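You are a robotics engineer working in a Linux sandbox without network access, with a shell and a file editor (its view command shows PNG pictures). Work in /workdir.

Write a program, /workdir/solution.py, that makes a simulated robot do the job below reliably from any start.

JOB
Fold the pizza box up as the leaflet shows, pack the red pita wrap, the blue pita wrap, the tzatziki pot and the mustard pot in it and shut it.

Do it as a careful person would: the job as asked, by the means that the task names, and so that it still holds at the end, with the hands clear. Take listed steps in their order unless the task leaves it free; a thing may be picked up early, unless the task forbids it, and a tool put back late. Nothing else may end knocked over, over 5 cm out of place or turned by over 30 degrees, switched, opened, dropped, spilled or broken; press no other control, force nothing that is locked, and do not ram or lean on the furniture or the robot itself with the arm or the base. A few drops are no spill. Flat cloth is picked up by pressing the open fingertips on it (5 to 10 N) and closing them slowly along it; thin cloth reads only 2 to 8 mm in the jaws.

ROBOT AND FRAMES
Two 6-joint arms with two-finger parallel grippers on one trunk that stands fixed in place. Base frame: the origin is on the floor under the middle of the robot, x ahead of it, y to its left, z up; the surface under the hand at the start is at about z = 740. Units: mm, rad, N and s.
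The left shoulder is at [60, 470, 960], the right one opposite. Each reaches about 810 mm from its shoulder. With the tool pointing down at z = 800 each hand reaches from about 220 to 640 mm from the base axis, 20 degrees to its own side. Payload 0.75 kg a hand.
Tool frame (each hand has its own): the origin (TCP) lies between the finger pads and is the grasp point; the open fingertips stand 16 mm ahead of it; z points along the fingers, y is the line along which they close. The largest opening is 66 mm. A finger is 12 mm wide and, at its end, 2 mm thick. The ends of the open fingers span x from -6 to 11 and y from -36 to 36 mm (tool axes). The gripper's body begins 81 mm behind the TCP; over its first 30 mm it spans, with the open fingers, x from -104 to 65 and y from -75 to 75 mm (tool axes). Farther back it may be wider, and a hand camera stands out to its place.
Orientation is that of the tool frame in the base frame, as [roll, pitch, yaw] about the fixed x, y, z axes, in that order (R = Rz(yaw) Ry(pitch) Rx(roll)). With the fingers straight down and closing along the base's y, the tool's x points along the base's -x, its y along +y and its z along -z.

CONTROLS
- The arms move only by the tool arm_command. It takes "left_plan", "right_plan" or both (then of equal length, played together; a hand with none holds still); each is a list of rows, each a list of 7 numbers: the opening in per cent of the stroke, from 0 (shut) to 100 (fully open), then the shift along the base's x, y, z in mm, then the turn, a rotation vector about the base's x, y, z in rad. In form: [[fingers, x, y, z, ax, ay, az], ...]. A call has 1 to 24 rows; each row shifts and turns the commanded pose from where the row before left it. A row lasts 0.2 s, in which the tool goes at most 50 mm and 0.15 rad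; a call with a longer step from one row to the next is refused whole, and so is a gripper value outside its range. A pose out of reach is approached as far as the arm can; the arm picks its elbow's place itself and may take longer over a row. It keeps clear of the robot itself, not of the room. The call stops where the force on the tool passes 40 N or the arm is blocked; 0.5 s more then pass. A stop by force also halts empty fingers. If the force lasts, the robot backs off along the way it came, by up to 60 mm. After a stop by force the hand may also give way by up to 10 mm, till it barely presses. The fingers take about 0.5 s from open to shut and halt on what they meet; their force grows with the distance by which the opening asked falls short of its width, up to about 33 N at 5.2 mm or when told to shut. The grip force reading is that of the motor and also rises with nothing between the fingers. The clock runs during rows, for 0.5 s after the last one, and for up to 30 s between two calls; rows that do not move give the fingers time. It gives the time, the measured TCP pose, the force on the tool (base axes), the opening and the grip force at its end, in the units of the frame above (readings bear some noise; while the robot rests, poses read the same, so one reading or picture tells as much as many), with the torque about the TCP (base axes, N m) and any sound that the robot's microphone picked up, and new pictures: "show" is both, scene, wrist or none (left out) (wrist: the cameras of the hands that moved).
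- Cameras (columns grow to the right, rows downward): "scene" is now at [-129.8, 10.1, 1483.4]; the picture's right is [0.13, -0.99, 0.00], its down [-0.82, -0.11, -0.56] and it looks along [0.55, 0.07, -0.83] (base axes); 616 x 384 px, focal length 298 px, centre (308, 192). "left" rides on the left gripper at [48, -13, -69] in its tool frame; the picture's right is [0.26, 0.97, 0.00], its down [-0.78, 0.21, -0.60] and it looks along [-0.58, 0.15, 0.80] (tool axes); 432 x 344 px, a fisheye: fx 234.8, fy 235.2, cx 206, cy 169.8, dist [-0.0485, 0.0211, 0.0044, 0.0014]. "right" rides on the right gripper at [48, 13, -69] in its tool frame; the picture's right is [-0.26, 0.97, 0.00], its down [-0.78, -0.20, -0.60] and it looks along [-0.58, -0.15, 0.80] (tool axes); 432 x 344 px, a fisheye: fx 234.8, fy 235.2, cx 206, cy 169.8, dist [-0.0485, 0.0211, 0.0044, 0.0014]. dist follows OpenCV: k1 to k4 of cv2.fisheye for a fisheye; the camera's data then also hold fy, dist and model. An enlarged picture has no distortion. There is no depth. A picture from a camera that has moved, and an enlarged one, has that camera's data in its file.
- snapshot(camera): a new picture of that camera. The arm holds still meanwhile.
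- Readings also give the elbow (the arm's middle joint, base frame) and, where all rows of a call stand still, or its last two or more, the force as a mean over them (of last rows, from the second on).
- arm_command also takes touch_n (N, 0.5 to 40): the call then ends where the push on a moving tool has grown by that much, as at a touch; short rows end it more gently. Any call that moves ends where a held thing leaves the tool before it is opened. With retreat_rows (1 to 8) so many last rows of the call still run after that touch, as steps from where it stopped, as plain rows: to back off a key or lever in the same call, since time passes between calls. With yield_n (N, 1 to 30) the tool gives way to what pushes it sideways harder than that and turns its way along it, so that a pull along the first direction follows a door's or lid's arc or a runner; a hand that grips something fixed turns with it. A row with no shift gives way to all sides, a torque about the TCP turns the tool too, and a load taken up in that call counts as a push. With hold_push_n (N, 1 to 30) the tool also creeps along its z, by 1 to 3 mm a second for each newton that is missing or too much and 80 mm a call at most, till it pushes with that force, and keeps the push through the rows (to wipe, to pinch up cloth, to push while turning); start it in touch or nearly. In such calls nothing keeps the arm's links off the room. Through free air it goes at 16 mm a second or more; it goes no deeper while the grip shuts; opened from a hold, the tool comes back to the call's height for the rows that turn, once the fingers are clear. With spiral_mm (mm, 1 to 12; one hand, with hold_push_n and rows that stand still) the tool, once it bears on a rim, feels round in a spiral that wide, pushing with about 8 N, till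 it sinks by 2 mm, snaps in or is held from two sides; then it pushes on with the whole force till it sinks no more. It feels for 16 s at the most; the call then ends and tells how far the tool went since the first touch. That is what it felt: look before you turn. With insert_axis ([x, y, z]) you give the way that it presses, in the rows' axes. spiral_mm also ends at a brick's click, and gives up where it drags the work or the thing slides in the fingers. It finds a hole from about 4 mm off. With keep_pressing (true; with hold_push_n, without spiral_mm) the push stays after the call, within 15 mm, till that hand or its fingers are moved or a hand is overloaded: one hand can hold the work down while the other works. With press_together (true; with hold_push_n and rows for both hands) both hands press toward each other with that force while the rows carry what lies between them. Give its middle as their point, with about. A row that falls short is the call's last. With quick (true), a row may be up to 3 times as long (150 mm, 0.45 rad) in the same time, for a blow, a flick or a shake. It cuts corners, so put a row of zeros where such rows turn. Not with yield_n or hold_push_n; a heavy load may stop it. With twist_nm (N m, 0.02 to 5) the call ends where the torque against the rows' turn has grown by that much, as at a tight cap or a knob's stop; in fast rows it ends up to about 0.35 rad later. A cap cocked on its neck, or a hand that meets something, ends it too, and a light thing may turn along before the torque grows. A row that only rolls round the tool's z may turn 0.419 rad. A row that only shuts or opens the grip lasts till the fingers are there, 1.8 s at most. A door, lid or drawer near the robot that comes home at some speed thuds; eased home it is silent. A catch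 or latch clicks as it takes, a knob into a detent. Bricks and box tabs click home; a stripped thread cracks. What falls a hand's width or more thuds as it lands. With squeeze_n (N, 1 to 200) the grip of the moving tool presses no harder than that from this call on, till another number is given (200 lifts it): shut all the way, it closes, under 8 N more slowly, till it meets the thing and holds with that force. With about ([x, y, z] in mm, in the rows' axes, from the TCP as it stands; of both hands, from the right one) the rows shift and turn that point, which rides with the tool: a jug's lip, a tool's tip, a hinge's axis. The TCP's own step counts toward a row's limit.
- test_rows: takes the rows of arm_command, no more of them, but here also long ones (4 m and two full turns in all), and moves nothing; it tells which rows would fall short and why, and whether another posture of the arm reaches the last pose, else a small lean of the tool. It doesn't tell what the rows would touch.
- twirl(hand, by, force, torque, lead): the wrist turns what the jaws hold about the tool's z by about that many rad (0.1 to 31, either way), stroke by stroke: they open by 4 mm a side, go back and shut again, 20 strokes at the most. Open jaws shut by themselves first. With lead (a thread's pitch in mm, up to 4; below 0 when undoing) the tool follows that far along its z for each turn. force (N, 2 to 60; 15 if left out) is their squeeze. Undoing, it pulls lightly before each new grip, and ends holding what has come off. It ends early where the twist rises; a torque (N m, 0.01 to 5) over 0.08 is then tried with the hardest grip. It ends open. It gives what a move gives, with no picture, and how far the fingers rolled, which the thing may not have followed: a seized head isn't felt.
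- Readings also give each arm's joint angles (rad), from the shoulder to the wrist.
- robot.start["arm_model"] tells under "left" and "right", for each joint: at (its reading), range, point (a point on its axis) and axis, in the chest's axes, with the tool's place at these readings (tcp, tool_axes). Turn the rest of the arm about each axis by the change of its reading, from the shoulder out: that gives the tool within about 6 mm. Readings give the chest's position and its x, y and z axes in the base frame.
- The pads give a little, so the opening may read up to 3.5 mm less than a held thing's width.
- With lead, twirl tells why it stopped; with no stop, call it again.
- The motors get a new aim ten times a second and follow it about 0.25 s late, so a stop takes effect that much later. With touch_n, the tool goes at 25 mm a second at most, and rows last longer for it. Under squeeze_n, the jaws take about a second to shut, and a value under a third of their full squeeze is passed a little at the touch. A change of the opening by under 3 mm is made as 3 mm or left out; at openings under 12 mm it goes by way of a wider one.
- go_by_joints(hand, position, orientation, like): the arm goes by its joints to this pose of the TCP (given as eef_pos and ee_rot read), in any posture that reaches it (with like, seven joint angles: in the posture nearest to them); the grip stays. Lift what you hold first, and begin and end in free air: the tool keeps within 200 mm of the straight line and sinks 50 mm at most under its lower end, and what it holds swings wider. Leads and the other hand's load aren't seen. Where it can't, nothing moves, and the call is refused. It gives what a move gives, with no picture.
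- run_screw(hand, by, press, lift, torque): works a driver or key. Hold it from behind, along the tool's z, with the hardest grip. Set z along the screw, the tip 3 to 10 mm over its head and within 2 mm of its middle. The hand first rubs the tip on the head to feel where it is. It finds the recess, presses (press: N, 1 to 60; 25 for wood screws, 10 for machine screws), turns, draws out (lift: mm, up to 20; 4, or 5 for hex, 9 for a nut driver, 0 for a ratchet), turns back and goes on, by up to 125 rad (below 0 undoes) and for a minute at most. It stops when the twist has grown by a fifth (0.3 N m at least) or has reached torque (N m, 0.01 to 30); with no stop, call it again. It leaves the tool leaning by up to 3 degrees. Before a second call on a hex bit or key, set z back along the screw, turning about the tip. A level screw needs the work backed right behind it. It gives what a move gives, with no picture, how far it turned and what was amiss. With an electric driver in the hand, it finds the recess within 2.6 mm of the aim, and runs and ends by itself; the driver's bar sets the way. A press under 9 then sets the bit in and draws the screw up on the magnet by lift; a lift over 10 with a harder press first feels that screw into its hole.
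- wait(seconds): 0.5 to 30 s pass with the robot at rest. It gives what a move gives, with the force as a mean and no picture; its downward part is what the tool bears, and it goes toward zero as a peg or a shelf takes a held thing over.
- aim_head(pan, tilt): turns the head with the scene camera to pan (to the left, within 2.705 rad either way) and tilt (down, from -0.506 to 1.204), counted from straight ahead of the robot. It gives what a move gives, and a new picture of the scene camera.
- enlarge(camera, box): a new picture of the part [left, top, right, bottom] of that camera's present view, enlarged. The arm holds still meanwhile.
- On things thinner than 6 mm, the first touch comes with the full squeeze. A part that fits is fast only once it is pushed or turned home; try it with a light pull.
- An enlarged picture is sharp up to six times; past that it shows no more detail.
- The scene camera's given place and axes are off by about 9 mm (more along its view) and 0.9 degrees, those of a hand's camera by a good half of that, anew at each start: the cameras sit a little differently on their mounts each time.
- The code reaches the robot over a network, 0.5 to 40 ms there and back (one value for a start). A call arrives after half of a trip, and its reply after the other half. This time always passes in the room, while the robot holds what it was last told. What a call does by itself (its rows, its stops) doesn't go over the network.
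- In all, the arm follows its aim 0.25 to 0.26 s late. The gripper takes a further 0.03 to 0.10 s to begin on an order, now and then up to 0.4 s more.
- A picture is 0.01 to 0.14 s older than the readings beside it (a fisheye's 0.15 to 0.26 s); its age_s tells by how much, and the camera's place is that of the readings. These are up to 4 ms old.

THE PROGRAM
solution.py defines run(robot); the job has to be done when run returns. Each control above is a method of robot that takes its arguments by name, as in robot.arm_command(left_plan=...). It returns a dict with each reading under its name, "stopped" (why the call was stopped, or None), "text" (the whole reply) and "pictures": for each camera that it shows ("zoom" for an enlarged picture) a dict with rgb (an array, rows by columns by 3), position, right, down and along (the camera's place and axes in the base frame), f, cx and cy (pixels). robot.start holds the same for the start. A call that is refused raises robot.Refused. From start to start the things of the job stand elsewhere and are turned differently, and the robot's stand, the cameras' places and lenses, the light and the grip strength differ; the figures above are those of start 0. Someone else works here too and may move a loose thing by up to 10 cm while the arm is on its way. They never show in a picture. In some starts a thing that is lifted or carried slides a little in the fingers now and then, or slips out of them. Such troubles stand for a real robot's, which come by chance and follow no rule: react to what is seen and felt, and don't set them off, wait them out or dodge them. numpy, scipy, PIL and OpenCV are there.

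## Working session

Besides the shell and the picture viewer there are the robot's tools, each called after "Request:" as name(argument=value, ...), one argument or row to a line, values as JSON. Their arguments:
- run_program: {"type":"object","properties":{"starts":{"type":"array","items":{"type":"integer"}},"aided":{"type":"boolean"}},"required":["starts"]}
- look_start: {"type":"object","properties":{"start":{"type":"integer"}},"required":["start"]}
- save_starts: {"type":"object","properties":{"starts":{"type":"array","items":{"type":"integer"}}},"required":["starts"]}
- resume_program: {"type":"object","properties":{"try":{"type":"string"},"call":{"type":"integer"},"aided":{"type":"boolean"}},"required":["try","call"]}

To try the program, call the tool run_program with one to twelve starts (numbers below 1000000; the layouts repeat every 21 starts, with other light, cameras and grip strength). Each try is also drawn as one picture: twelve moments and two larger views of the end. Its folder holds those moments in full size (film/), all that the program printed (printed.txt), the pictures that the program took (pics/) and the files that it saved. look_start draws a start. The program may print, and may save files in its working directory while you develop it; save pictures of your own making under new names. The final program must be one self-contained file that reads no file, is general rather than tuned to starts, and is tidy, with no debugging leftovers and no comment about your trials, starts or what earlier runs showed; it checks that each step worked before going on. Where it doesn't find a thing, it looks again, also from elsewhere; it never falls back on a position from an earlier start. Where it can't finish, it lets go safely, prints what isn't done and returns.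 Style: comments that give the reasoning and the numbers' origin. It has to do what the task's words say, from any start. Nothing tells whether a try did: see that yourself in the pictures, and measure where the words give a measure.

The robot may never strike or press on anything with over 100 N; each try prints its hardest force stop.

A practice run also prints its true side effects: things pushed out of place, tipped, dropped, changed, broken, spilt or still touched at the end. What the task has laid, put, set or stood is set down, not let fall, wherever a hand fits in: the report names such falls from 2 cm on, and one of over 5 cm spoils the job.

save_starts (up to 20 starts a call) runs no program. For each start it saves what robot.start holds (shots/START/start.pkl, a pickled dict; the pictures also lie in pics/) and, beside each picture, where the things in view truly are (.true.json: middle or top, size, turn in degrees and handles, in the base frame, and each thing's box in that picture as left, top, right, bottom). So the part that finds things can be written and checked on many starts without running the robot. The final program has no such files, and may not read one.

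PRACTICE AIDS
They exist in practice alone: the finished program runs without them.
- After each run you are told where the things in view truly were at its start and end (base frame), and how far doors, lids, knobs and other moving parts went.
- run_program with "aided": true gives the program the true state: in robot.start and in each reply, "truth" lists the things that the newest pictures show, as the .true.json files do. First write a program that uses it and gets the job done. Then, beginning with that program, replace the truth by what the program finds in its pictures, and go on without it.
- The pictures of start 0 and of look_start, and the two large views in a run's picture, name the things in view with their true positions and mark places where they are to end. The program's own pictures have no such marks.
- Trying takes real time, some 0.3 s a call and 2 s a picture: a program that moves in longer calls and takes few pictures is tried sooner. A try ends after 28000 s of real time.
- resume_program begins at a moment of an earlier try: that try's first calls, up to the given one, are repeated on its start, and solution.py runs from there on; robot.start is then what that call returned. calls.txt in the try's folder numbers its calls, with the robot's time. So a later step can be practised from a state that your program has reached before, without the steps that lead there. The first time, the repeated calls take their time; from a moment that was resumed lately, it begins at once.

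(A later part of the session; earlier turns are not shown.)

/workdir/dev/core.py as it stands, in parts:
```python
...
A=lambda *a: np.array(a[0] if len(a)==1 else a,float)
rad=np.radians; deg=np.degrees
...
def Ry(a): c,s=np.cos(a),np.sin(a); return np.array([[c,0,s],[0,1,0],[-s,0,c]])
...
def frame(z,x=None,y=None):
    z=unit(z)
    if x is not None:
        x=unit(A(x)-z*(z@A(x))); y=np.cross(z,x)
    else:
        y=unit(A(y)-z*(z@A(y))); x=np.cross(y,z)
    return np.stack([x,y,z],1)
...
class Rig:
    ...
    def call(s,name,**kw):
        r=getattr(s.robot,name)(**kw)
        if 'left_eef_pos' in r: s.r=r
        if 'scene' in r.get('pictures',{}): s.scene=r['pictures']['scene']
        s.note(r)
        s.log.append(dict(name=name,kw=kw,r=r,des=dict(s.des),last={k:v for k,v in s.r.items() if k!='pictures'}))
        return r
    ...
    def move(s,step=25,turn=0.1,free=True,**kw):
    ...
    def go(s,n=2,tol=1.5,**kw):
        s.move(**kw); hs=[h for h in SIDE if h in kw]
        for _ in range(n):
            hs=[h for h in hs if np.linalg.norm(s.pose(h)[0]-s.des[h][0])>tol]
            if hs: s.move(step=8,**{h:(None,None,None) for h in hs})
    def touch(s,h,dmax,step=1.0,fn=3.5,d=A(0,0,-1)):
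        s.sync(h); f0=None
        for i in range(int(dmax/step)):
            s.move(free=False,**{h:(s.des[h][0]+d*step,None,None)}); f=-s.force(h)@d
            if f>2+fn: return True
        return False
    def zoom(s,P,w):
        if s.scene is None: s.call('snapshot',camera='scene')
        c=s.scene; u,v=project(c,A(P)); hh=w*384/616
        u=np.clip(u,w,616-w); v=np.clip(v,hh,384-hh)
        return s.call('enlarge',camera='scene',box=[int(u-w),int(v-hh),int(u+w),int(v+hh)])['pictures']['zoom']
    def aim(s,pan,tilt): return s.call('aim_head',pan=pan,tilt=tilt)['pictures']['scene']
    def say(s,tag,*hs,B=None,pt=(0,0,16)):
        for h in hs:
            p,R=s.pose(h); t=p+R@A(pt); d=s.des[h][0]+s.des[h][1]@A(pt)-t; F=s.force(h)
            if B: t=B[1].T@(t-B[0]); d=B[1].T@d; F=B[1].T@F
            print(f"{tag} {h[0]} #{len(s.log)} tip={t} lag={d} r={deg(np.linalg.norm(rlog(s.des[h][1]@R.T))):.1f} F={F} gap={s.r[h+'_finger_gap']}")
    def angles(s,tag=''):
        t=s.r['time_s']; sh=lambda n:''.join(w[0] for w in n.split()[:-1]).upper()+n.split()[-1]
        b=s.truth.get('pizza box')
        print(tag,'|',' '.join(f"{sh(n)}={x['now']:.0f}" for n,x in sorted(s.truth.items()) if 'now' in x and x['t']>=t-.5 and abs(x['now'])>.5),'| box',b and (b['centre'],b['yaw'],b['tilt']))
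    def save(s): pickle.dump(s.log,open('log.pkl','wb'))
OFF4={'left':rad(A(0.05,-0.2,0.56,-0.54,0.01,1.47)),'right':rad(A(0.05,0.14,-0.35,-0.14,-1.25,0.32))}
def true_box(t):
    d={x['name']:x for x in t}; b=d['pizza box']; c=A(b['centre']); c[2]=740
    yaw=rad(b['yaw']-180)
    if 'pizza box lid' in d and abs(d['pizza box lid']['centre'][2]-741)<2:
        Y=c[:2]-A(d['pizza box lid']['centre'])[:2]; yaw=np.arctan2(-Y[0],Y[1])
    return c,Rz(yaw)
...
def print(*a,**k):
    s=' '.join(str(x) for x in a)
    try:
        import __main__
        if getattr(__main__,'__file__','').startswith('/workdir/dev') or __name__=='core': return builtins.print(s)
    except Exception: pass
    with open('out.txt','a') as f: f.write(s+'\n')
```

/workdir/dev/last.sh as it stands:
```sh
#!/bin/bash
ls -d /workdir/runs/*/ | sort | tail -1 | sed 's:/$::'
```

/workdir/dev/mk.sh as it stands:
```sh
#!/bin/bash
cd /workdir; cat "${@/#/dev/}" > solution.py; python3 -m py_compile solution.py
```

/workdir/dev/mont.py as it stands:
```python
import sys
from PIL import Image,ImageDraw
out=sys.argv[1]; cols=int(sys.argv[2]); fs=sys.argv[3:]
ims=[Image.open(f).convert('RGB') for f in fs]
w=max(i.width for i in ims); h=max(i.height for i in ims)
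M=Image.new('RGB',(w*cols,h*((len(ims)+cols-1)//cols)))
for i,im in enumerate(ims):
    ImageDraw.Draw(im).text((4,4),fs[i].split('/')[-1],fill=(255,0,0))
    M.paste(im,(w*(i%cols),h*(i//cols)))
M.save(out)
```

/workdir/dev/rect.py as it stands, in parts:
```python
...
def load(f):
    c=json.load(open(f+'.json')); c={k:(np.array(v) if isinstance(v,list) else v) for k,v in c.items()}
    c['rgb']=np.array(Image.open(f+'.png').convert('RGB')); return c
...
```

```bash
cd /workdir; python3 -c "
import json
d=json.load(open('shots/4/pics/000_scene.true.json'))
for k,v in d.items():
    if k!='things': print(k,v)
for t in d['things']: print(t)
"; cat runs/014_start4/printed.txt | head -60
```

```text
time_s 0.0
{'name': 'pizza box', 'centre': [421.0, 130.0, 741.0], 'size': [203.0, 213.0, 3.0], 'yaw': 180.0, 'tilt': 0, 'foot_top_z': [740.0, 743.0], 'box': [267, 136, 344, 196]}
{'name': 'red pita wrap', 'centre': [511.0, 491.0, 757.0], 'size': [44.0, 136.0, 34.0], 'yaw': 43.0, 'tilt': 0, 'foot_top_z': [740.0, 774.0], 'box': [192, 113, 232, 136]}
{'name': 'pizza box inside', 'top': [421.0, 128.0, 743.0], 'size': [176.0, 176.0], 'yaw': 180.0}
{'name': 'blue pita wrap', 'centre': [507.0, -371.0, 757.0], 'size': [44.0, 136.0, 34.0], 'yaw': -161.0, 'tilt': 0, 'foot_top_z': [740.0, 774.0], 'box': [443, 158, 489, 174]}
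{'name': 'tzatziki pot', 'centre': [343.0, 400.0, 756.0], 'size': [55.0, 55.0, 32.0], 'yaw': -138.0, 'tilt': 0, 'foot_top_z': [740.0, 772.0], 'box': [209, 156, 228, 174]}
{'name': 'mustard pot', 'centre': [379.0, -352.0, 756.0], 'size': [55.0, 55.0, 32.0], 'yaw': -132.0, 'tilt': 0, 'foot_top_z': [740.0, 772.0], 'box': [451, 189, 474, 208]}
{'name': 'pizza box right back ear', 'centre': [294.0, 0.0, 741.0], 'handles': [[298.0, -21.0, 741.0]], 'moves': 'turns', 'axis': [-1.0, 0.01, 0.0], 'pivot': [294.0, 27.0, 741.0], 'now': 0.0, 'shut_open': [90.0, 0.0], 'box': [330, 196, 351, 211]}
{'name': 'pizza box back wall', 'centre': [420.0, -2.0, 741.0], 'moves': 'turns', 'axis': [-1.0, 0.01, 0.0], 'pivot': [420.0, 23.0, 741.0], 'now': -0.0, 'shut_open': [90.0, 0.0], 'box': [334, 146, 358, 199]}
{'name': 'pizza box right lid wing', 'centre': [303.0, -130.0, 741.0], 'handles': [[289.0, -141.0, 741.0]], 'moves': 'turns', 'axis': [0.01, 1.0, 0.0], 'pivot': [322.0, -127.0, 741.0], 'now': 0.0, 'shut_open': [90.0, 0.0], 'box': [352, 198, 415, 221]}
{'name': 'pizza box lid', 'centre': [419.0, -128.0, 741.0], 'moves': 'turns', 'axis': [-1.0, 0.01, 0.0], 'pivot': [420.0, -26.0, 741.0], 'now': 0.0, 'shut_open': [90.0, 0.0], 'box': [350, 149, 419, 210]}
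{'name': 'pizza box right side', 'centre': [295.0, 130.0, 741.0], 'moves': 'turns', 'axis': [0.01, 1.0, 0.0], 'pivot': [319.0, 130.0, 741.0], 'now': 0.0, 'shut_open': [90.0, 0.0], 'box': [263, 183, 333, 209]}
{'name': 'pizza box left back ear', 'centre': [546.0, -2.0, 741.0], 'handles': [[536.0, -23.0, 741.0]], 'moves': 'turns', 'axis': [-1.0, 0.01, 0.0], 'pivot': [547.0, 25.0, 741.0], 'now': 0.0, 'shut_open': [90.0, 0.0], 'box': [343, 136, 360, 148]}
{'name': 'pizza box left lid wing', 'centre': [536.0, -132.0, 741.0], 'handles': [[549.0, -143.0, 741.0]], 'moves': 'turns', 'axis': [-0.01, -1.0, 0.0], 'pivot': [516.0, -128.0, 741.0], 'now': 0.0, 'shut_open': [90.0, 0.0], 'box': [360, 143, 416, 159]}
{'name': 'pizza box right front ear', 'centre': [296.0, 263.0, 741.0], 'handles': [[300.0, 286.0, 741.0]], 'moves': 'turns', 'axis': [1.0, -0.01, 0.0], 'pivot': [295.0, 234.0, 741.0], 'now': -0.0, 'shut_open': [90.0, 0.0], 'box': [246, 180, 267, 195]}
{'name': 'pizza box lid flap', 'centre': [418.0, -249.0, 741.0], 'handles': [[418.0, -262.0, 741.0]], 'moves': 'turns', 'axis': [-1.0, 0.01, 0.0], 'pivot': [419.0, -229.0, 741.0], 'now': 0.0, 'shut_open': [90.0, 0.0], 'box': [418, 161, 432, 209]}
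{'name': 'pizza box front wall', 'centre': [422.0, 261.0, 741.0], 'moves': 'turns', 'axis': [1.0, -0.01, 0.0], 'pivot': [422.0, 236.0, 741.0], 'now': -0.0, 'shut_open': [90.0, 0.0], 'box': [252, 133, 284, 183]}
```

View /workdir/v/leaf.png

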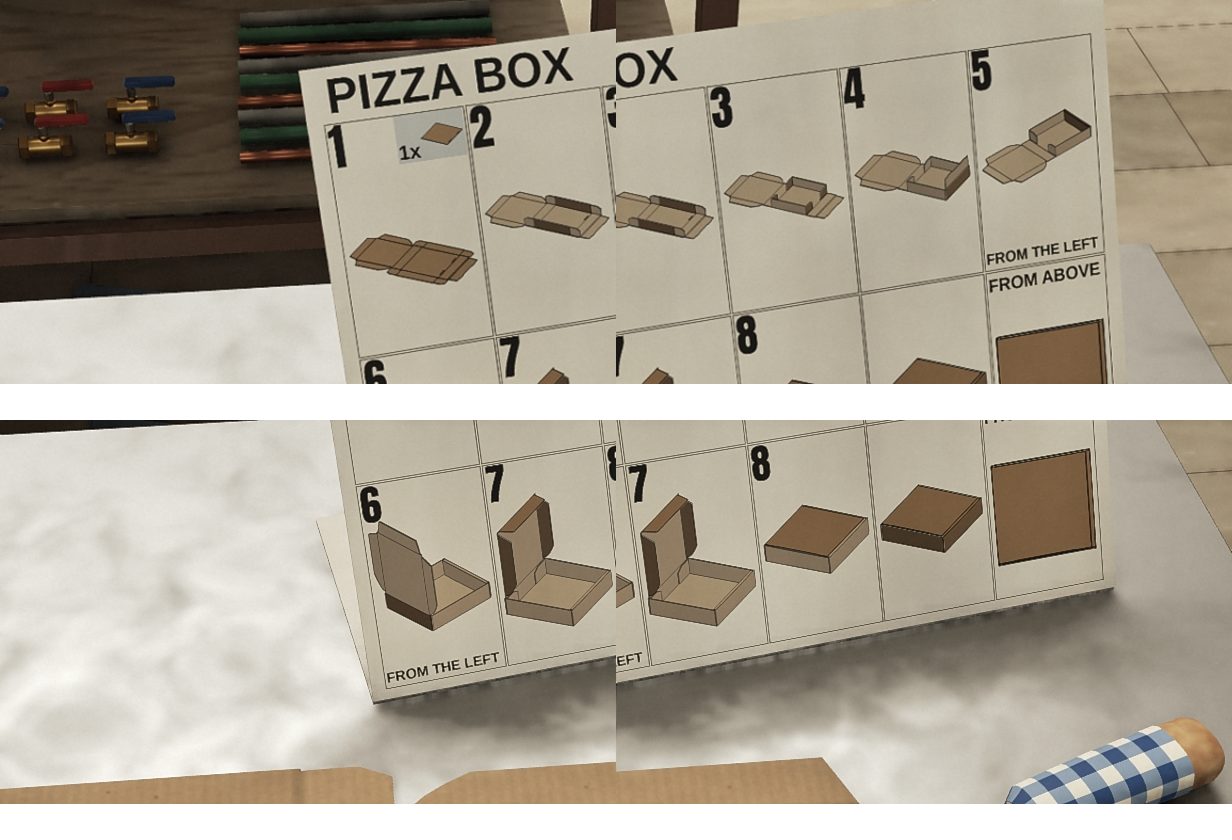

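```bash
cd /workdir; python3 dev/mont.py v/a.png 3 runs/014_start4/pics/024_left.png runs/014_start4/pics/025_zoom.png runs/014_start4/pics/001_scene.png runs/003_start4/pics/00[3-8]_zoom.png
```

```text
(no output)
```

View /workdir/v/a.png

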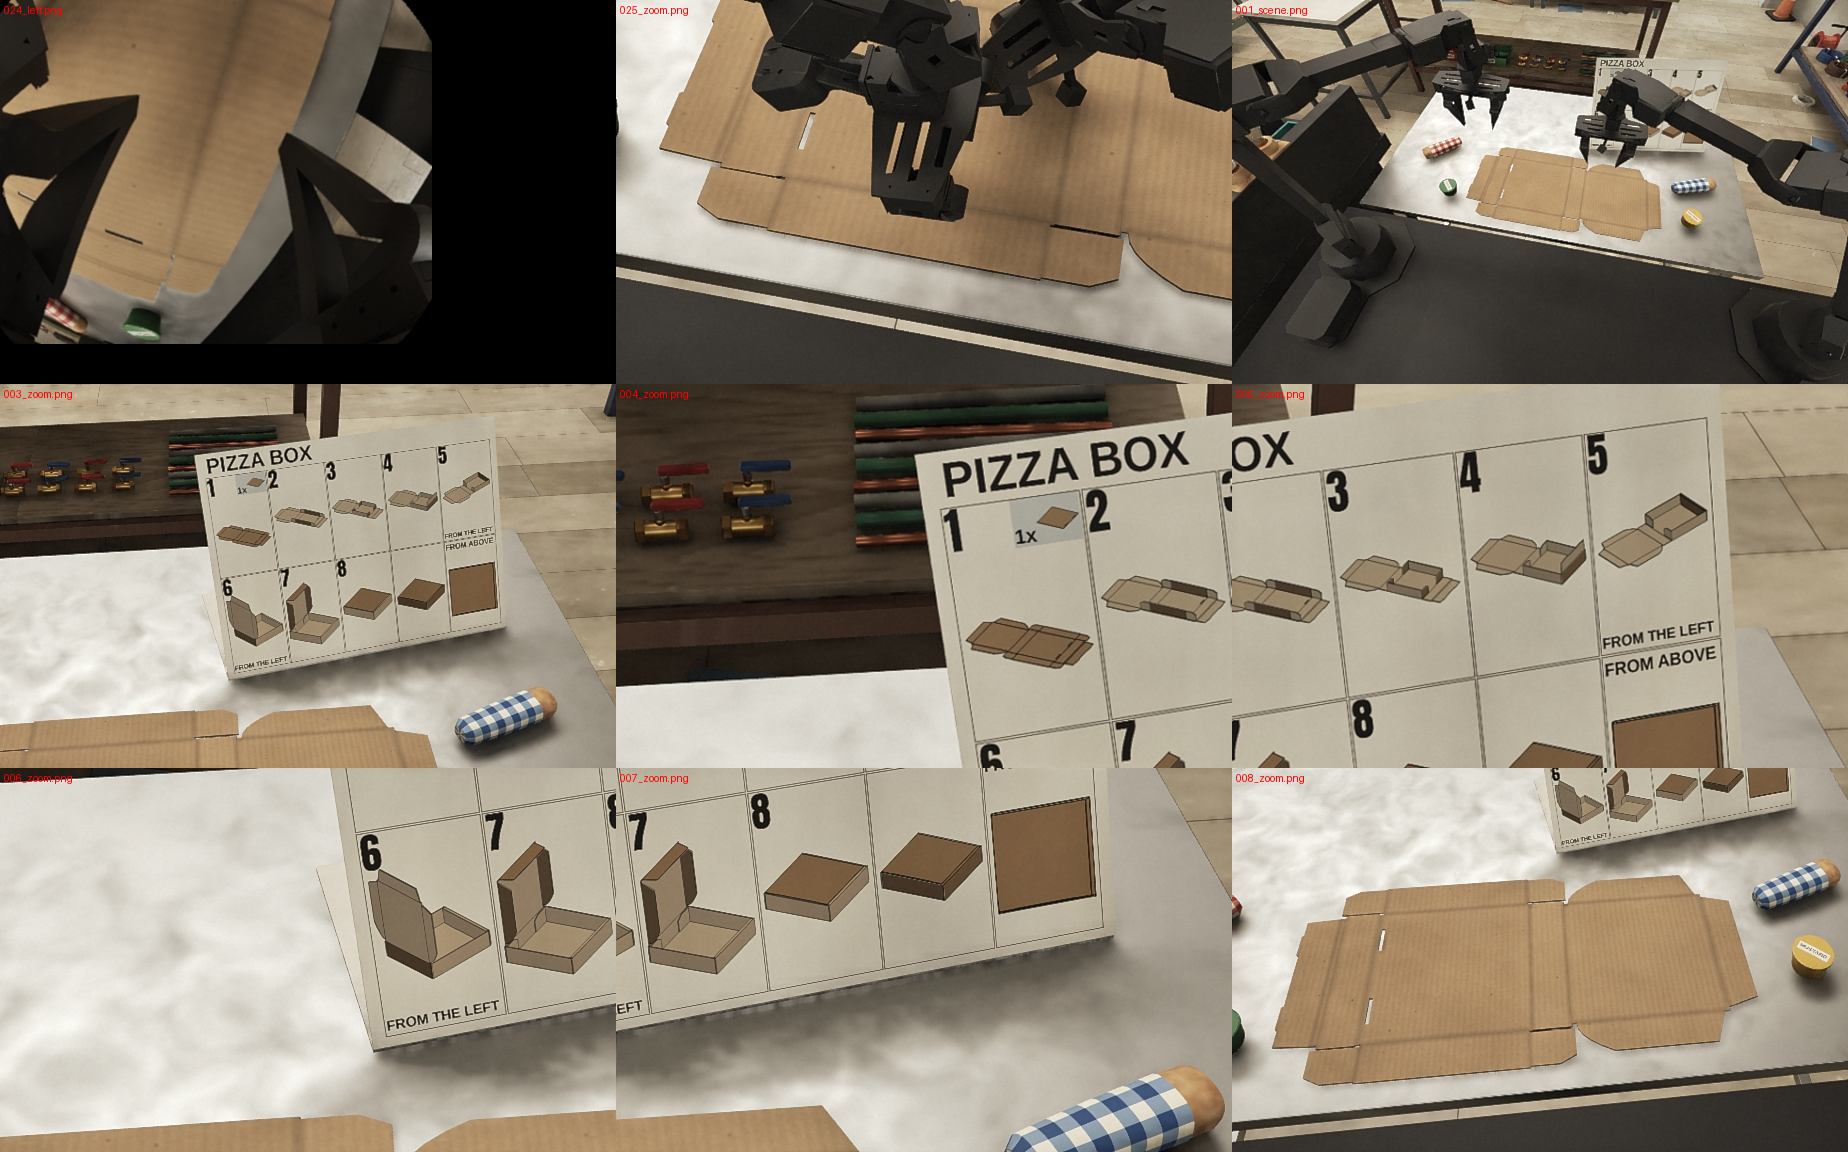

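```bash
cd /workdir; cat > dev/e6.py <<'EOF'
def run(robot):
    g=Rig(robot,OFF4)
    try: job(g)
    finally: g.save()
def job(g):
    B=true_box(g.robot.start['truth']); c,Rb=B
    W=lambda *p:c+Rb@A(p)
    def at(p,R,pt,gr=None): return (W(*p)-R@A(pt),R,gr)
    g.aim(0.2,0.95)
    Y=0
    RR=lambda th: Rb@Ry(rad(th))@frame([0,0,-1],y=[-1,0,0])
    IN=(2.5,-33,16); OUT=(2.5,33,16)
    g.move(left=(A(300,300,950),frame([0,0,-1],x=[-1,-.3,0]),100),right=(A(330,-380,1000),frame([0,0,-1],x=[-1,0,0]),100))
    g.move(left=at((-88,Y,100),RR(-2),IN,100))
    g.go(left=at((-88,Y,9),RR(-2),IN,100))
    g.touch('left',14); g.say('down','left',B=B,pt=IN); g.say('down','left',B=B,pt=OUT)
    g.move(left=at((-88,Y,-2),RR(-2),IN),free=False,step=2); g.say('press','left',B=B,pt=IN); g.say('press','left',B=B,pt=OUT)
    g.move(left=[(None,None,80)]*3,free=False,squeeze_n=8,show='wrist'); g.say('pinch','left',B=B,pt=IN); print(g.r['left_grip_force'])
    g.zoom(W(-100,0,20),75); g.angles()
    for th in [3,8,15,25,35,45]:
        gap=g.r['left_finger_gap']; IN=(2.5,-gap/2,16)
        g.move(left=at((-88,Y,-2),RR(th),IN,70),free=False,turn=.04,show='wrist'); g.say(f'roll {th}','left',B=B,pt=IN); print(g.r['left_grip_force'])
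        g.zoom(W(-100,0,20),75); g.angles()
    g.move(left=[(None,None,100)]*2,free=False,show='wrist'); g.say('open','left',B=B,pt=IN)
    g.zoom(W(-100,0,20),75); g.angles()
    g.move(left=at((-88,Y,100),RR(30),IN,100))
    g.zoom(W(-100,0,20),75); g.angles()
    g.call('wait',seconds=20); g.zoom(W(-100,0,20),75); g.angles('after')
EOF
dev/mk.sh core.py e6.py
```

```text
(no output)
```

Request:
run_program(
  starts=[4],
  aided=true,
)

```text
start 4: the program ran to its end; ended at 57 s after 34 calls; force stops 0; side effects: none; picture: runs/015_start4/film.png
truly, at the start (base frame, mm): pizza box middle [421.0, 130.0, 741.0], turned 180.0 degrees; red pita wrap middle [511.0, 491.0, 757.0], turned 43.0 degrees; pizza box inside top [421.0, 128.0, 743.0], turned 180.0 degrees; blue pita wrap middle [507.0, -371.0, 757.0], turned -161.0 degrees; tzatziki pot middle [343.0, 400.0, 756.0], turned -138.0 degrees; mustard pot middle [379.0, -352.0, 756.0], turned -132.0 degrees; pizza box right back ear middle [294.0, 0.0, 741.0], turned to 0.0 degrees (shut 90.0, open 0.0); pizza box back wall middle [420.0, -2.0, 741.0], turned to -0.0 degrees (shut 90.0, open 0.0); pizza box right lid wing middle [303.0, -130.0, 741.0], turned to 0.0 degrees (shut 90.0, open 0.0); pizza box lid middle [419.0, -128.0, 741.0], turned to 0.0 degrees (shut 90.0, open 0.0); pizza box right side middle [295.0, 130.0, 741.0], turned to 0.0 degrees (shut 90.0, open 0.0); pizza box left back ear middle [546.0, -2.0, 741.0], turned to 0.0 degrees (shut 90.0, open 0.0); pizza box left lid wing middle [536.0, -132.0, 741.0], turned to 0.0 degrees (shut 90.0, open 0.0); pizza box right front ear middle [296.0, 263.0, 741.0], turned to -0.0 degrees (shut 90.0, open 0.0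); pizza box lid flap middle [418.0, -249.0, 741.0], turned to 0.0 degrees (shut 90.0, open 0.0); pizza box front wall middle [422.0, 261.0, 741.0], turned to -0.0 degrees (shut 90.0, open 0.0)
truly, at the end (base frame, mm): pizza box middle [430.0, 123.0, 741.0], turned 179.0 degrees; red pita wrap middle [511.0, 491.0, 757.0], turned 43.0 degrees; pizza box inside top [430.0, 121.0, 743.0], turned 179.0 degrees; blue pita wrap middle [507.0, -371.0, 757.0], turned -161.0 degrees; tzatziki pot middle [343.0, 400.0, 756.0], turned -138.0 degrees; mustard pot middle [379.0, -352.0, 756.0], turned -132.0 degrees; pizza box right side middle [304.0, 125.0, 742.0], turned to 0.1 degrees (shut 90.0, open 0.0); pizza box right front ear middle [306.0, 257.0, 742.0], turned to 0.1 degrees (shut 90.0, open 0.0); pizza box right back ear middle [303.0, -6.0, 742.0], turned to 0.2 degrees (shut 90.0, open 0.0); pizza box front wall middle [432.0, 254.0, 742.0], turned to 0.1 degrees (shut 90.0, open 0.0); pizza box back wall middle [429.0, -8.0, 741.0], turned to -0.0 degrees (shut 90.0, open 0.0); pizza box wall top middle [432.0, 282.0, 742.0], turned to -0.0 degrees (shut 90.0, open 0.0); pizza box inner wall middle [432.0, 310.0, 742.0], turned to -0.0 degrees (shut 90.0, open 0.0); pizza box left side middle [556.0, 122.0, 742.0], turned to 0.0 degrees (shut 90.0, open 0.0); pizza box left front ear middle [558.0, 254.0, 742.0], turned to 0.0 degrees (shut 90.0, open 0.0); pizza box right lid wing middle [311.0, -136.0, 742.0], turned to 0.0 degrees (shut 90.0, open 0.0)
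truly, parts that move: pizza box right back ear turns from 90 (shut) to 0 (open) degrees: 0 at the start, 0 to 0.2 on the way, 0.2 at the end; pizza box back wall turns from 90 (shut) to 0 (open) degrees: -0 at the start, -0 to -0 on the way, -0 at the end; pizza box right lid wing turns from 90 (shut) to 0 (open) degrees: 0 at the start, 0 to 0 on the way, 0 at the end; pizza box lid turns from 90 (shut) to 0 (open) degrees: 0 at the start, 0 to 0 on the way, 0 at the end; pizza box right side turns from 90 (shut) to 0 (open) degrees: 0 at the start, 0 to 5.5 on the way, 0.1 at the end; pizza box left back ear turns from 90 (shut) to 0 (open) degrees: 0 at the start, 0 to 0.1 on the way, 0.1 at the end; pizza box left lid wing turns from 90 (shut) to 0 (open) degrees: 0 at the start, 0 to 0 on the way, 0 at the end; pizza box right front ear turns from 90 (shut) to 0 (open) degrees: -0 at the start, -0 to 0.1 on the way, 0.1 at the end
```

```bash
cd /workdir; d=$(dev/last.sh); cat $d/out.txt; python3 dev/mont.py v/a.png 4 $d/pics/*zoom.png
```

```text
down l #13 tip=[-90.7   1.6   2.5] lag=[ 1.8 -2.2 -0.8] r=0.4 F=[-1.8  2.   7.5] gap=65.9
down l #13 tip=[-156.6    1.9    0.3] lag=[ 1.8 -2.5 -0.9] r=0.4 F=[-1.8  2.   7.5] gap=65.9
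press l #14 tip=[-90.3   1.6   2.5] lag=[ 2.3 -1.6 -4.5] r=0.3 F=[-6.6  7.  13.7] gap=65.4
press l #14 tip=[-156.2    1.8    0.3] lag=[ 2.3 -1.8 -4.6] r=0.3 F=[-6.6  7.  13.7] gap=65.4
pinch l #15 tip=[-88.4   0.8   2.5] lag=[ 0.4 -0.8 -4.5] r=0.1 F=[-4.8  4.9 15.7] gap=61.6
6.6
 |  | box ([421.0, 129.0, 741.0], 180.0, 0)
roll 3 l #17 tip=[-86.9  -3.4   2.5] lag=[-1.1  3.4 -4.5] r=1.0 F=[-4.6  5.8  8.4] gap=59.5
5.1
 | Rside=6 | box ([426.0, 125.0, 741.0], 180.0, 0)
roll 8 l #19 tip=[-87.   -3.6   2.7] lag=[-1.   3.6 -4.7] r=1.1 F=[-3.7  5.1  6.7] gap=57.8
0.0
 |  | box ([426.0, 125.0, 741.0], 180.0, 0)
roll 15 l #21 tip=[-84.6  -3.1   1.4] lag=[-3.4  3.1 -3.4] r=1.0 F=[-3.2  2.5  4.8] gap=45.1
0.1
 |  | box ([423.0, 125.0, 741.0], 180.0, 0)
roll 25 l #23 tip=[-89.1  -3.8   3.2] lag=[ 1.1  3.8 -5.2] r=0.6 F=[-7.9  5.2  9.5] gap=46.2
0.0
 |  | box ([425.0, 124.0, 741.0], 180.0, 0)
roll 35 l #25 tip=[-88.2  -3.9   3.3] lag=[ 0.2  3.9 -5.3] r=0.7 F=[-6.8  5.4 11.5] gap=46.2
0.2
 |  | box ([425.0, 124.0, 741.0], 180.0, 0)
roll 45 l #27 tip=[-88.1  -3.7   3.4] lag=[ 0.1  3.7 -5.4] r=0.8 F=[-7.4  6.8 11.2] gap=46.1
0.1
 |  | box ([425.0, 124.0, 741.0], 180.0, 0)
open l #29 tip=[-89.5  -5.6  10.1] lag=[  1.5   5.6 -12.1] r=1.1 F=[-4.6  2.7  7.3] gap=64.8
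 |  | box ([430.0, 122.0, 741.0], 180.0, 0)
 |  | box ([430.0, 123.0, 741.0], 179.0, 0)
after |  | box ([430.0, 123.0, 741.0], 179.0, 0)
```

```bash
cd /workdir; d=$(dev/last.sh); echo $d; ls $d/pics; python3 dev/mont.py v/a.png 3 $d/pics/015_left.png $d/pics/017_left.png $d/pics/019_left.png $d/pics/016_zoom.png $d/pics/018_zoom.png $d/pics/020_zoom.png; python3 - <<'EOF'
import pickle,glob
log=pickle.load(open(sorted(glob.glob('/workdir/runs/*/log.pkl'))[-1],'rb'))
for i in (14,16,18,20):
    print(log[i]['r']['text'][:900]); print()
EOF
```

```text
/workdir/runs/015_start4
000_left.json
000_left.png
000_right.json
000_right.png
000_scene.json
000_scene.png
001_scene.json
001_scene.png
017_left.json
017_left.png
019_zoom.json
019_zoom.png
020_left.json
020_left.png
021_zoom.json
021_zoom.png
022_left.json
022_left.png
023_zoom.json
023_zoom.png
024_left.json
024_left.png
025_zoom.json
025_zoom.png
026_left.json
026_left.png
028_zoom.json
028_zoom.png
029_left.json
029_left.png
030_zoom.json
030_zoom.png
031_left.json
031_left.png
032_zoom.json
032_zoom.png
033_left.json
033_left.png
035_zoom.json
035_zoom.png
037_zoom.json
037_zoom.png
040_zoom.json
040_zoom.png
time_s: 22.5
left_eef_pos: [300.4, 131.0, 757.9]
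left_ee_rot: [-3.108, -0.01, -1.597]
left_wrist_force: [-4.8, 4.9, 15.7]
left_mean force: [-4.55, 5.01, 15.02]
left_wrist_torque: [0.14, -0.16, 0.0]
left_finger_gap: 61.6
left_grip_force: 6.6
left_joint angles: [0.963, 0.564, 0.0, 1.852, -0.031, 0.698, 2.532]
left_elbow: [180.0, 297.1, 1181.9]
right_eef_pos: [321.6, -382.5, 1005.9]
right_ee_rot: [3.133, -0.023, 3.136]
right_wrist_force: [2.0, 0.1, -0.4]
right_mean force: [2.44, 0.91, -0.37]
right_wrist_torque: [0.01, -0.05, 0.0]
right_finger_gap: 65.9
right_grip_force: 0.0
right_joint angles: [0.311, -0.243, 0.0, 2.014, 0.016, 1.389, 0.312]
right_elbow: [47.1, -473.7, 1266.2]
left joints allow a turn about the tool's z of: [5.585, -0.524]
chest position: [-0.1, -0.0, 960.0]
chest axes: [[1.0, 0.0, 0.0003], [0.0, 1.0, 0.0], [-0.0003, 0.0, 1.0]]
head pan, tilt: [0.201, 0.949]

time_s: 24.2
left_eef_pos: [305.4, 127.0, 760.4]
left_ee_rot: [3.098, -0.024, -1.599]
left_wrist_force: [-4.6, 5.8, 8.4]
left_wrist_torque: [-0.02, -0.4, 0.03]
left_finger_gap: 59.5
left_grip_force: 5.1
left_joint angles: [0.927, 0.588, 0.0, 1.791, 0.072, 0.771, 2.416]
left_elbow: [190.0, 297.1, 1176.9]
right_eef_pos: [321.6, -382.5, 1006.0]
right_ee_rot: [3.133, -0.023, 3.136]
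right_wrist_force: [0.6, -0.2, -1.1]
right_wrist_torque: [-0.01, -0.07, -0.01]
right_finger_gap: 65.9
right_grip_force: 0.1
right_joint angles: [0.311, -0.243, 0.0, 2.014, 0.016, 1.389, 0.312]
right_elbow: [45.9, -474.1, 1266.0]
left joints allow a turn about the tool's z of: [5.411, -0.524]
chest position: [-0.0, -0.0, 960.0]
chest axes: [[1.0, 0.0, 0.0001], [0.0, 1.0, 0.0], [-0.0001, 0.0, 1.0]]
head pan, tilt: [0.201, 0.949]

time_s: 25.4
left_eef_pos: [308.0, 126.8, 763.0]
left_ee_rot: [3.012, -0.028, -1.599]
left_wrist_force: [-3.7, 5.1, 6.7]
left_wrist_torque: [-0.07, -0.29, 0.04]
left_finger_gap: 57.8
left_grip_force: 0.0
left_joint angles: [0.89, 0.613, 0.0, 1.735, 0.154, 0.862, 2.327]
left_elbow: [199.2, 298.0, 1171.2]
right_eef_pos: [321.6, -382.5, 1006.2]
right_ee_rot: [3.133, -0.023, 3.136]
right_wrist_force: [1.2, 1.1, -0.7]
right_wrist_torque: [-0.02, -0.03, -0.01]
right_finger_gap: 65.9
right_grip_force: 0.1
right_joint angles: [0.311, -0.243, 0.0, 2.014, 0.016, 1.389, 0.312]
right_elbow: [45.9, -474.1, 1266.0]
left joints allow a turn about the tool's z of: [5.236, -0.698]
chest position: [-0.0, -0.0, 960.0]
chest axes: [[1.0, 0.0, 0.0001], [0.0, 1.0, 0.0], [-0.0001, 0.0, 1.0]]
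head pan, tilt: [0.201, 0.949]

time_s: 27.3
left_eef_pos: [313.7, 127.0, 764.6]
left_ee_rot: [2.894, -0.024, -1.596]
left_wrist_force: [-3.2, 2.5, 4.8]
left_wrist_torque: [-0.09, -0.23, -0.01]
left_finger_gap: 45.1
left_grip_force: 0.1
left_joint angles: [0.843, 0.665, 0.0, 1.639, 0.236, 1.002, 2.241]
left_elbow: [214.8, 297.1, 1159.1]
right_eef_pos: [321.7, -382.6, 1006.5]
right_ee_rot: [3.133, -0.023, 3.136]
right_wrist_force: [0.5, 1.1, -1.1]
right_wrist_torque: [0.02, -0.03, -0.01]
right_finger_gap: 65.9
right_grip_force: 0.0
right_joint angles: [0.311, -0.243, 0.0, 2.014, 0.016, 1.389, 0.312]
right_elbow: [45.9, -474.1, 1266.0]
left joints allow a turn about the tool's z of: [5.236, -0.698]
chest position: [0.1, -0.0, 960.0]
chest axes: [[1.0, 0.0, 0.0], [0.0, 1.0, 0.0], [0.0, 0.0, 1.0]]
head pan, tilt: [0.201, 0.949]
Traceback (most recent call last):
  File "/workdir/dev/mont.py", line 4, in <module>
    ims=[Image.open(f).convert('RGB') for f in fs]
         ~~~~~~~~~~^^^
FileNotFoundError: [Errno 2] No such file or directory: '/workdir/runs/015_start4/pics/015_left.png'
```

View /workdir/v/a.png

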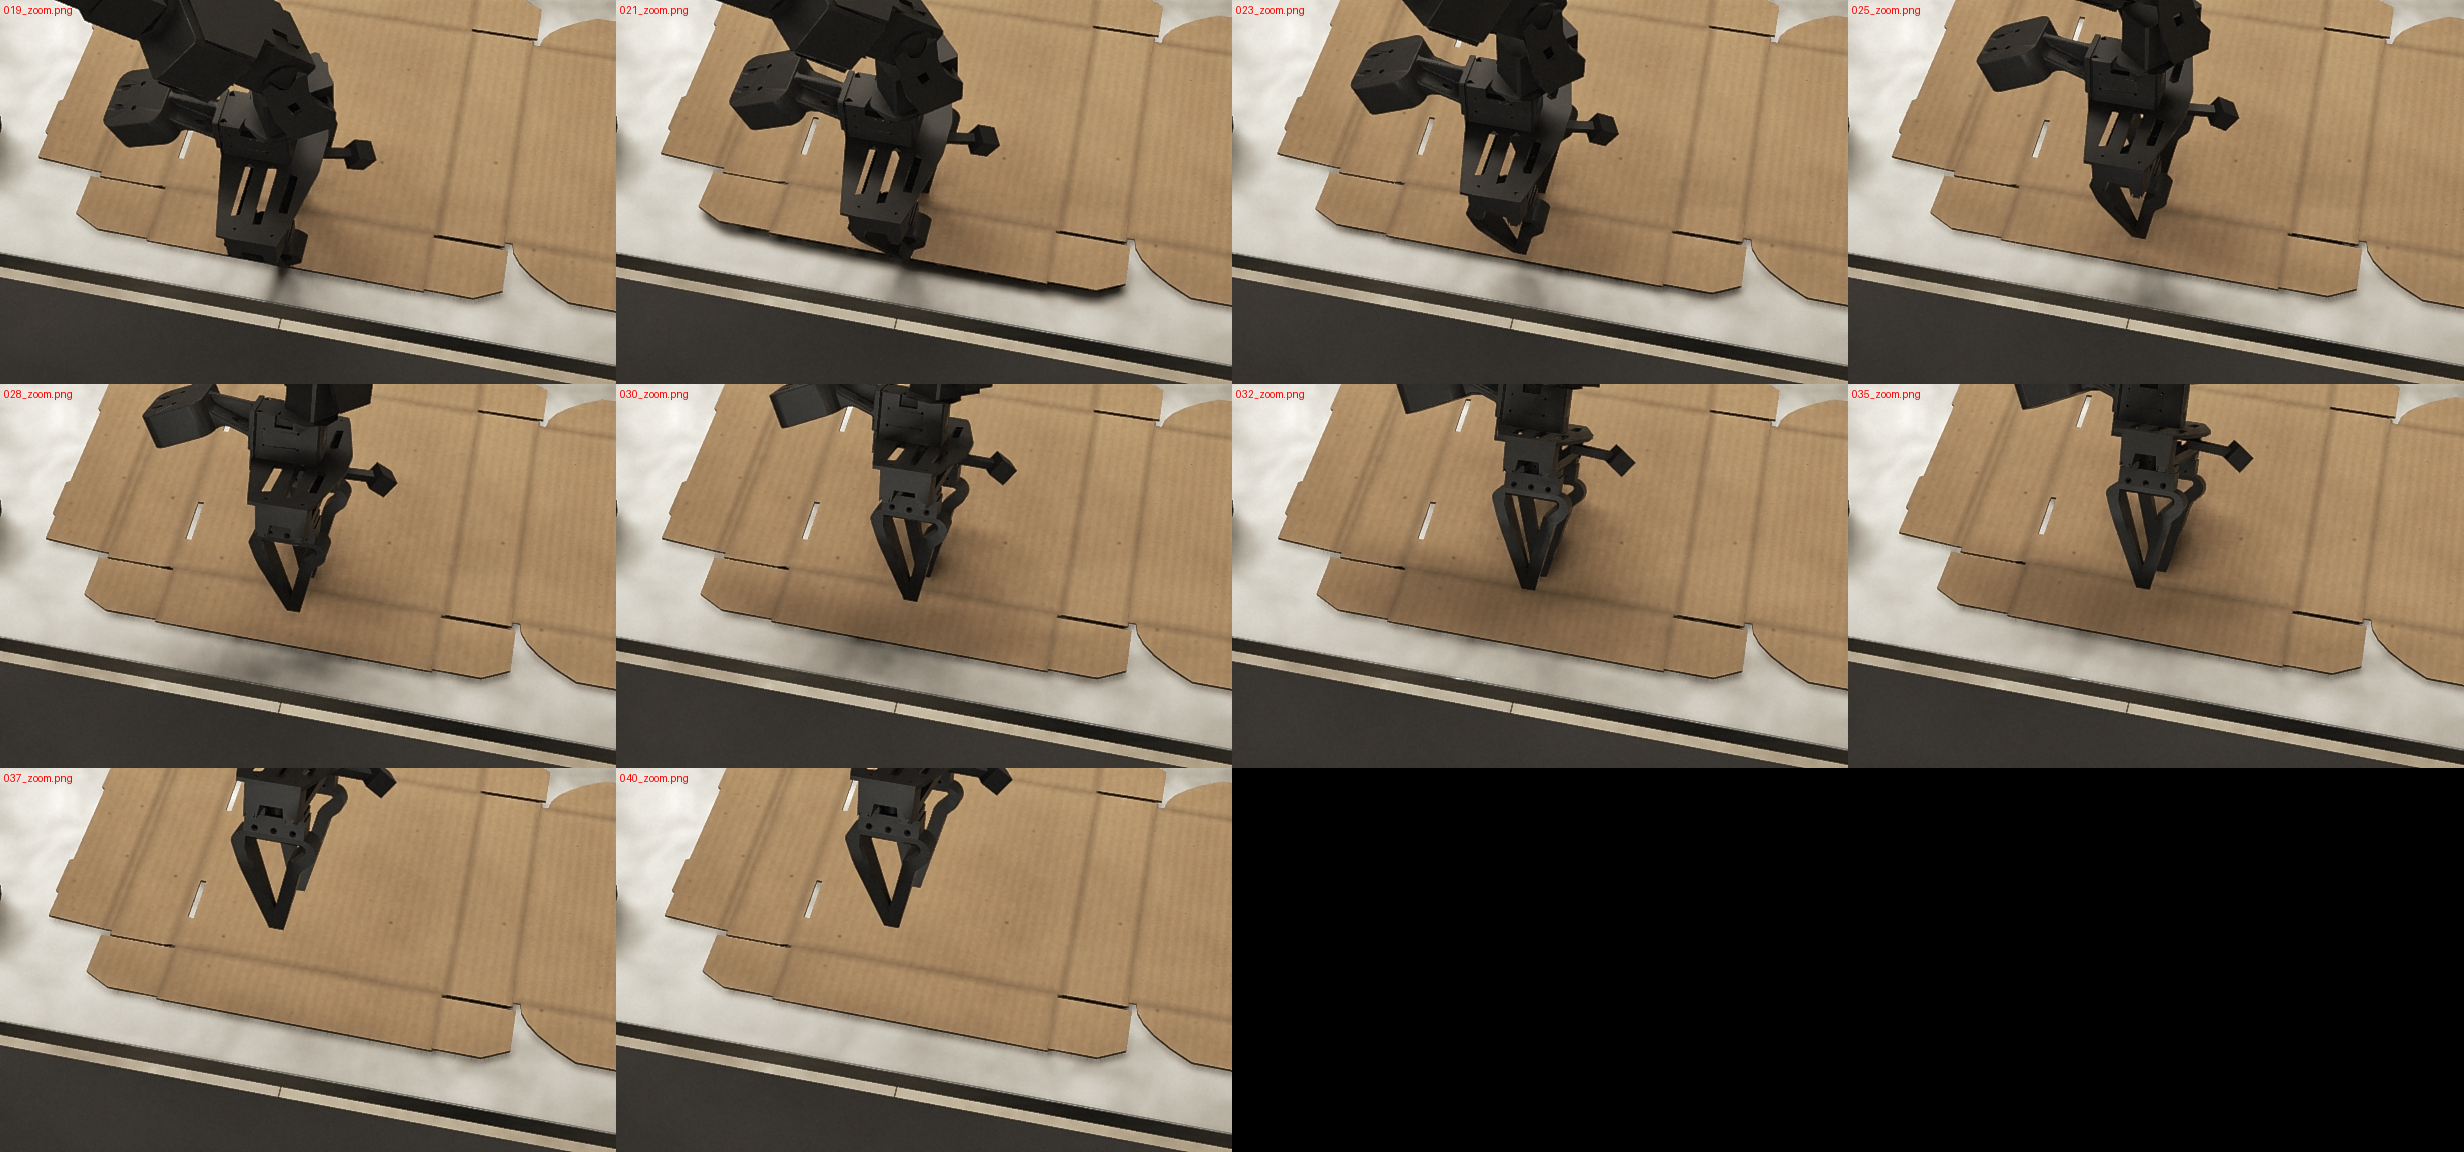

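```bash
cd /workdir; cat > dev/e6.py <<'EOF'
def run(robot):
    g=Rig(robot,OFF4)
    try: job(g)
    finally: g.save()
def job(g):
    g.aim(0.2,0.95)
    g.move(left=(A(300,300,950),frame([0,0,-1],x=[-1,-.3,0]),100),right=(A(330,-380,1000),frame([0,0,-1],x=[-1,0,0]),100))
    for sq,press,turn in [(15,7,.1),(25,9,.06),(12,6,.15)]:
        g.zoom(A(420,50,740),125)
        B=true_box(g.log[-1]['r']['truth']); c,Rb=B
        W=lambda *p:c+Rb@A(p)
        def at(p,R,pt,gr=None): return (W(*p)-R@A(pt),R,gr)
        Y=0
        RR=lambda th: Rb@Ry(rad(th))@frame([0,0,-1],y=[-1,0,0])
        IN=(2.5,-33,16); OUT=(2.5,33,16)
        g.move(left=at((-87,Y,100),RR(-2),IN,100),squeeze_n=200)
        g.go(left=at((-87,Y,9),RR(-2),IN,100))
        g.move(left=at((-87,Y,3-press),RR(-2),IN),free=False,step=3); g.say('press','left',B=B,pt=IN); g.say('press','left',B=B,pt=OUT)
        g.move(left=[(None,None,60)]*3,free=False,squeeze_n=sq); g.say('pinch','left',B=B,pt=IN); print(g.r['left_grip_force'])
        gap=g.r['left_finger_gap']; IN=(2.5,-gap/2,16)
        g.move(left=[at((-86,Y,3-press),RR(th),IN,60) for th in np.arange(-2,32,deg(turn)*.99)[1:]],free=False,turn=turn,show='wrist'); g.say(f'roll','left',B=B,pt=IN); print(g.r['left_grip_force'])
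        g.zoom(W(-100,0,20),75); g.angles()
        ok=g.truth['right side']['now']>10
        if ok:
            g.move(left=[at((-86,Y,3-press),RR(th),IN,60) for th in (35,40,45)],free=False,turn=turn,show='wrist'); g.say(f'roll','left',B=B,pt=IN); print(g.r['left_grip_force'])
            g.zoom(W(-100,0,20),75); g.angles()
        g.move(left=[(None,None,100)]*2,free=False,show='wrist'); g.say('open','left',B=B,pt=IN)
        g.zoom(W(-100,0,20),75); g.angles()
        g.move(left=at((-88,Y,100),RR(30),IN,100))
        g.zoom(W(-100,0,20),75); g.angles()
        if ok: break
    g.call('wait',seconds=20); g.zoom(W(-100,0,20),75); g.angles('after')
EOF
dev/mk.sh core.py e6.py
```

```text
(no output)
```

Request:
run_program(
  starts=[4],
  aided=true,
)

```text
start 4: the program ran to its end; ended at 74 s after 42 calls; force stops 0; side effects: none; picture: runs/016_start4/film.png
truly, at the start (base frame, mm): pizza box middle [421.0, 130.0, 741.0], turned 180.0 degrees; red pita wrap middle [511.0, 491.0, 757.0], turned 43.0 degrees; pizza box inside top [421.0, 128.0, 743.0], turned 180.0 degrees; blue pita wrap middle [507.0, -371.0, 757.0], turned -161.0 degrees; tzatziki pot middle [343.0, 400.0, 756.0], turned -138.0 degrees; mustard pot middle [379.0, -352.0, 756.0], turned -132.0 degrees; pizza box right back ear middle [294.0, 0.0, 741.0], turned to 0.0 degrees (shut 90.0, open 0.0); pizza box back wall middle [420.0, -2.0, 741.0], turned to -0.0 degrees (shut 90.0, open 0.0); pizza box right lid wing middle [303.0, -130.0, 741.0], turned to 0.0 degrees (shut 90.0, open 0.0); pizza box lid middle [419.0, -128.0, 741.0], turned to 0.0 degrees (shut 90.0, open 0.0); pizza box right side middle [295.0, 130.0, 741.0], turned to 0.0 degrees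 (shut 90.0, open 0.0); pizza box left back ear middle [546.0, -2.0, 741.0], turned to 0.0 degrees (shut 90.0, open 0.0); pizza box left lid wing middle [536.0, -132.0, 741.0], turned to 0.0 degrees (shut 90.0, open 0.0); pizza box right front ear middle [296.0, 263.0, 741.0], turned to -0.0 degrees (shut 90.0, open 0.0); pizza box lid flap middle [418.0, -249.0, 741.0], turned to 0.0 degrees (shut 90.0, open 0.0); pizza box front wall middle [422.0, 261.0, 741.0], turned to -0.0 degrees (shut 90.0, open 0.0)
truly, at the end (base frame, mm): pizza box middle [496.0, 99.0, 741.0], turned 176.0 degrees; red pita wrap middle [511.0, 491.0, 757.0], turned 43.0 degrees; pizza box inside top [496.0, 98.0, 743.0], turned 176.0 degrees; blue pita wrap middle [507.0, -371.0, 757.0], turned -161.0 degrees; tzatziki pot middle [343.0, 400.0, 756.0], turned -138.0 degrees; mustard pot middle [379.0, -352.0, 756.0], turned -132.0 degrees; pizza box right side middle [370.0, 107.0, 743.0], turned to 2.3 degrees (shut 90.0, open 0.0); pizza box right front ear middle [378.0, 240.0, 743.0], turned to 0.6 degrees (shut 90.0, open 0.0); pizza box right back ear middle [362.0, -23.0, 743.0], turned to 0.6 degrees (shut 90.0, open 0.0); pizza box front wall middle [504.0, 230.0, 742.0], turned to 0.3 degrees (shut 90.0, open 0.0); pizza box back wall middle [487.0, -32.0, 742.0], turned to 0.0 degrees (shut 90.0, open 0.0); pizza box wall top middle [506.0, 258.0, 742.0], turned to -0.0 degrees (shut 90.0, open 0.0); pizza box inner wall middle [508.0, 285.0, 742.0], turned to -0.0 degrees (shut 90.0, open 0.0); pizza box left side middle [622.0, 91.0, 742.0], turned to 0.0 degrees (shut 90.0, open 0.0); pizza box right lid wing middle [363.0, -153.0, 742.0], turned to 0.1 degrees (shut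 90.0, open 0.0); pizza box left front ear middle [630.0, 223.0, 742.0], turned to 0.1 degrees (shut 90.0, open 0.0)
truly, parts that move: pizza box right back ear turns from 90 (shut) to 0 (open) degrees: 0 at the start, 0 to 0.6 on the way, 0.6 at the end; pizza box back wall turns from 90 (shut) to 0 (open) degrees: -0 at the start, -0 to 0.1 on the way, 0 at the end; pizza box right lid wing turns from 90 (shut) to 0 (open) degrees: 0 at the start, 0 to 0.1 on the way, 0.1 at the end; pizza box lid turns from 90 (shut) to 0 (open) degrees: 0 at the start, 0 to 0 on the way, 0 at the end; pizza box right side turns from 90 (shut) to 0 (open) degrees: 0 at the start, -0.1 to 2.3 on the way, 2.3 at the end; pizza box left back ear turns from 90 (shut) to 0 (open) degrees: 0 at the start, 0 to 0.1 on the way, 0.1 at the end; pizza box left lid wing turns from 90 (shut) to 0 (open) degrees: 0 at the start, 0 to 0 on the way, 0 at the end; pizza box right front ear turns from 90 (shut) to 0 (open) degrees: -0 at the start, -0 to 0.6 on the way, 0.6 at the end
```

```bash
cd /workdir; d=$(dev/last.sh); cat $d/out.txt; python3 dev/mont.py v/a.png 3 $(ls $d/pics/*zoom.png | head -9)
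```

```text
press l #7 tip=[-84.3  -3.6   5.1] lag=[-2.7  3.6 -9.1] r=1.0 F=[-5.6  9.5 20.2] gap=65.9
press l #7 tip=[-150.3   -3.7    2.3] lag=[-2.7  3.7 -8.6] r=1.0 F=[-5.6  9.5 20.2] gap=65.9
pinch l #8 tip=[-87.5  -7.6   4.6] lag=[ 0.5  7.6 -8.6] r=1.2 F=[-7.4  4.5 16.9] gap=40.8
2.4
roll l #9 tip=[-87.1  -9.2   2.6] lag=[ 1.1  9.2 -6.6] r=1.6 F=[-6.   2.1 11.4] gap=39.0
0.1
 |  | box ([443.0, 121.0, 741.0], 179.0, 0)
open l #11 tip=[-89.7 -11.6   8.4] lag=[  3.7  11.6 -12.4] r=1.7 F=[-4.4  2.1  9.2] gap=64.3
 |  | box ([450.0, 118.0, 741.0], 179.0, 0)
 |  | box ([451.0, 120.0, 741.0], 179.0, 0)
press l #20 tip=[-85.9  -0.9   4. ] lag=[ -1.1   0.9 -10. ] r=0.4 F=[-5.6  9.1 19. ] gap=65.9
press l #20 tip=[-151.9   -0.5    1.9] lag=[ -1.1   0.5 -10.2] r=0.4 F=[-5.6  9.1 19. ] gap=65.9
pinch l #21 tip=[-84.5  -3.7   2.9] lag=[-2.5  3.7 -8.9] r=0.5 F=[-4.8  4.2 14.7] gap=45.8
19.4
roll l #22 tip=[-85.3  -5.9   1.3] lag=[-0.7  5.9 -7.3] r=1.2 F=[-4.7  2.6  9.9] gap=39.0
0.0
 | RBear=1 RFear=1 | box ([472.0, 112.0, 741.0], 178.0, 0)
open l #24 tip=[-87.4  -8.8   7.5] lag=[  1.4   8.8 -13.5] r=1.6 F=[-6.7  3.3  8. ] gap=64.6
 | RBear=1 RFear=1 Rside=1 | box ([481.0, 109.0, 741.0], 178.0, 0)
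 | RBear=1 RFear=1 Rside=1 | box ([481.0, 109.0, 741.0], 178.0, 0)
press l #33 tip=[-87.8  -0.4   2.3] lag=[ 0.8  0.4 -5.3] r=0.5 F=[-4.5  7.1 10.7] gap=65.4
press l #33 tip=[-153.8   -0.1    0.5] lag=[ 0.8  0.1 -5.8] r=0.5 F=[-4.5  7.1 10.7] gap=65.4
pinch l #34 tip=[-87.4  -2.3   2.3] lag=[ 0.4  2.3 -5.3] r=0.6 F=[-4.3  4.3 12.4] gap=60.8
10.4
roll l #35 tip=[-84.1  -3.8   1. ] lag=[-1.9  3.8 -4. ] r=1.1 F=[-4.1  2.3  4.7] gap=49.8
0.1
 | RBear=1 RFear=1 Rside=2 | box ([487.0, 105.0, 741.0], 178.0, 0)
open l #37 tip=[-83.9  -5.8   3.9] lag=[-2.1  5.8 -6.9] r=1.2 F=[ 0.8 -1.6  6.1] gap=65.0
 | RBear=1 RFear=1 Rside=2 | box ([496.0, 99.0, 741.0], 176.0, 0)
 | RBear=1 RFear=1 Rside=2 | box ([496.0, 99.0, 741.0], 176.0, 0)
after | RBear=1 RFear=1 Rside=2 | box ([496.0, 99.0, 741.0], 176.0, 0)
```

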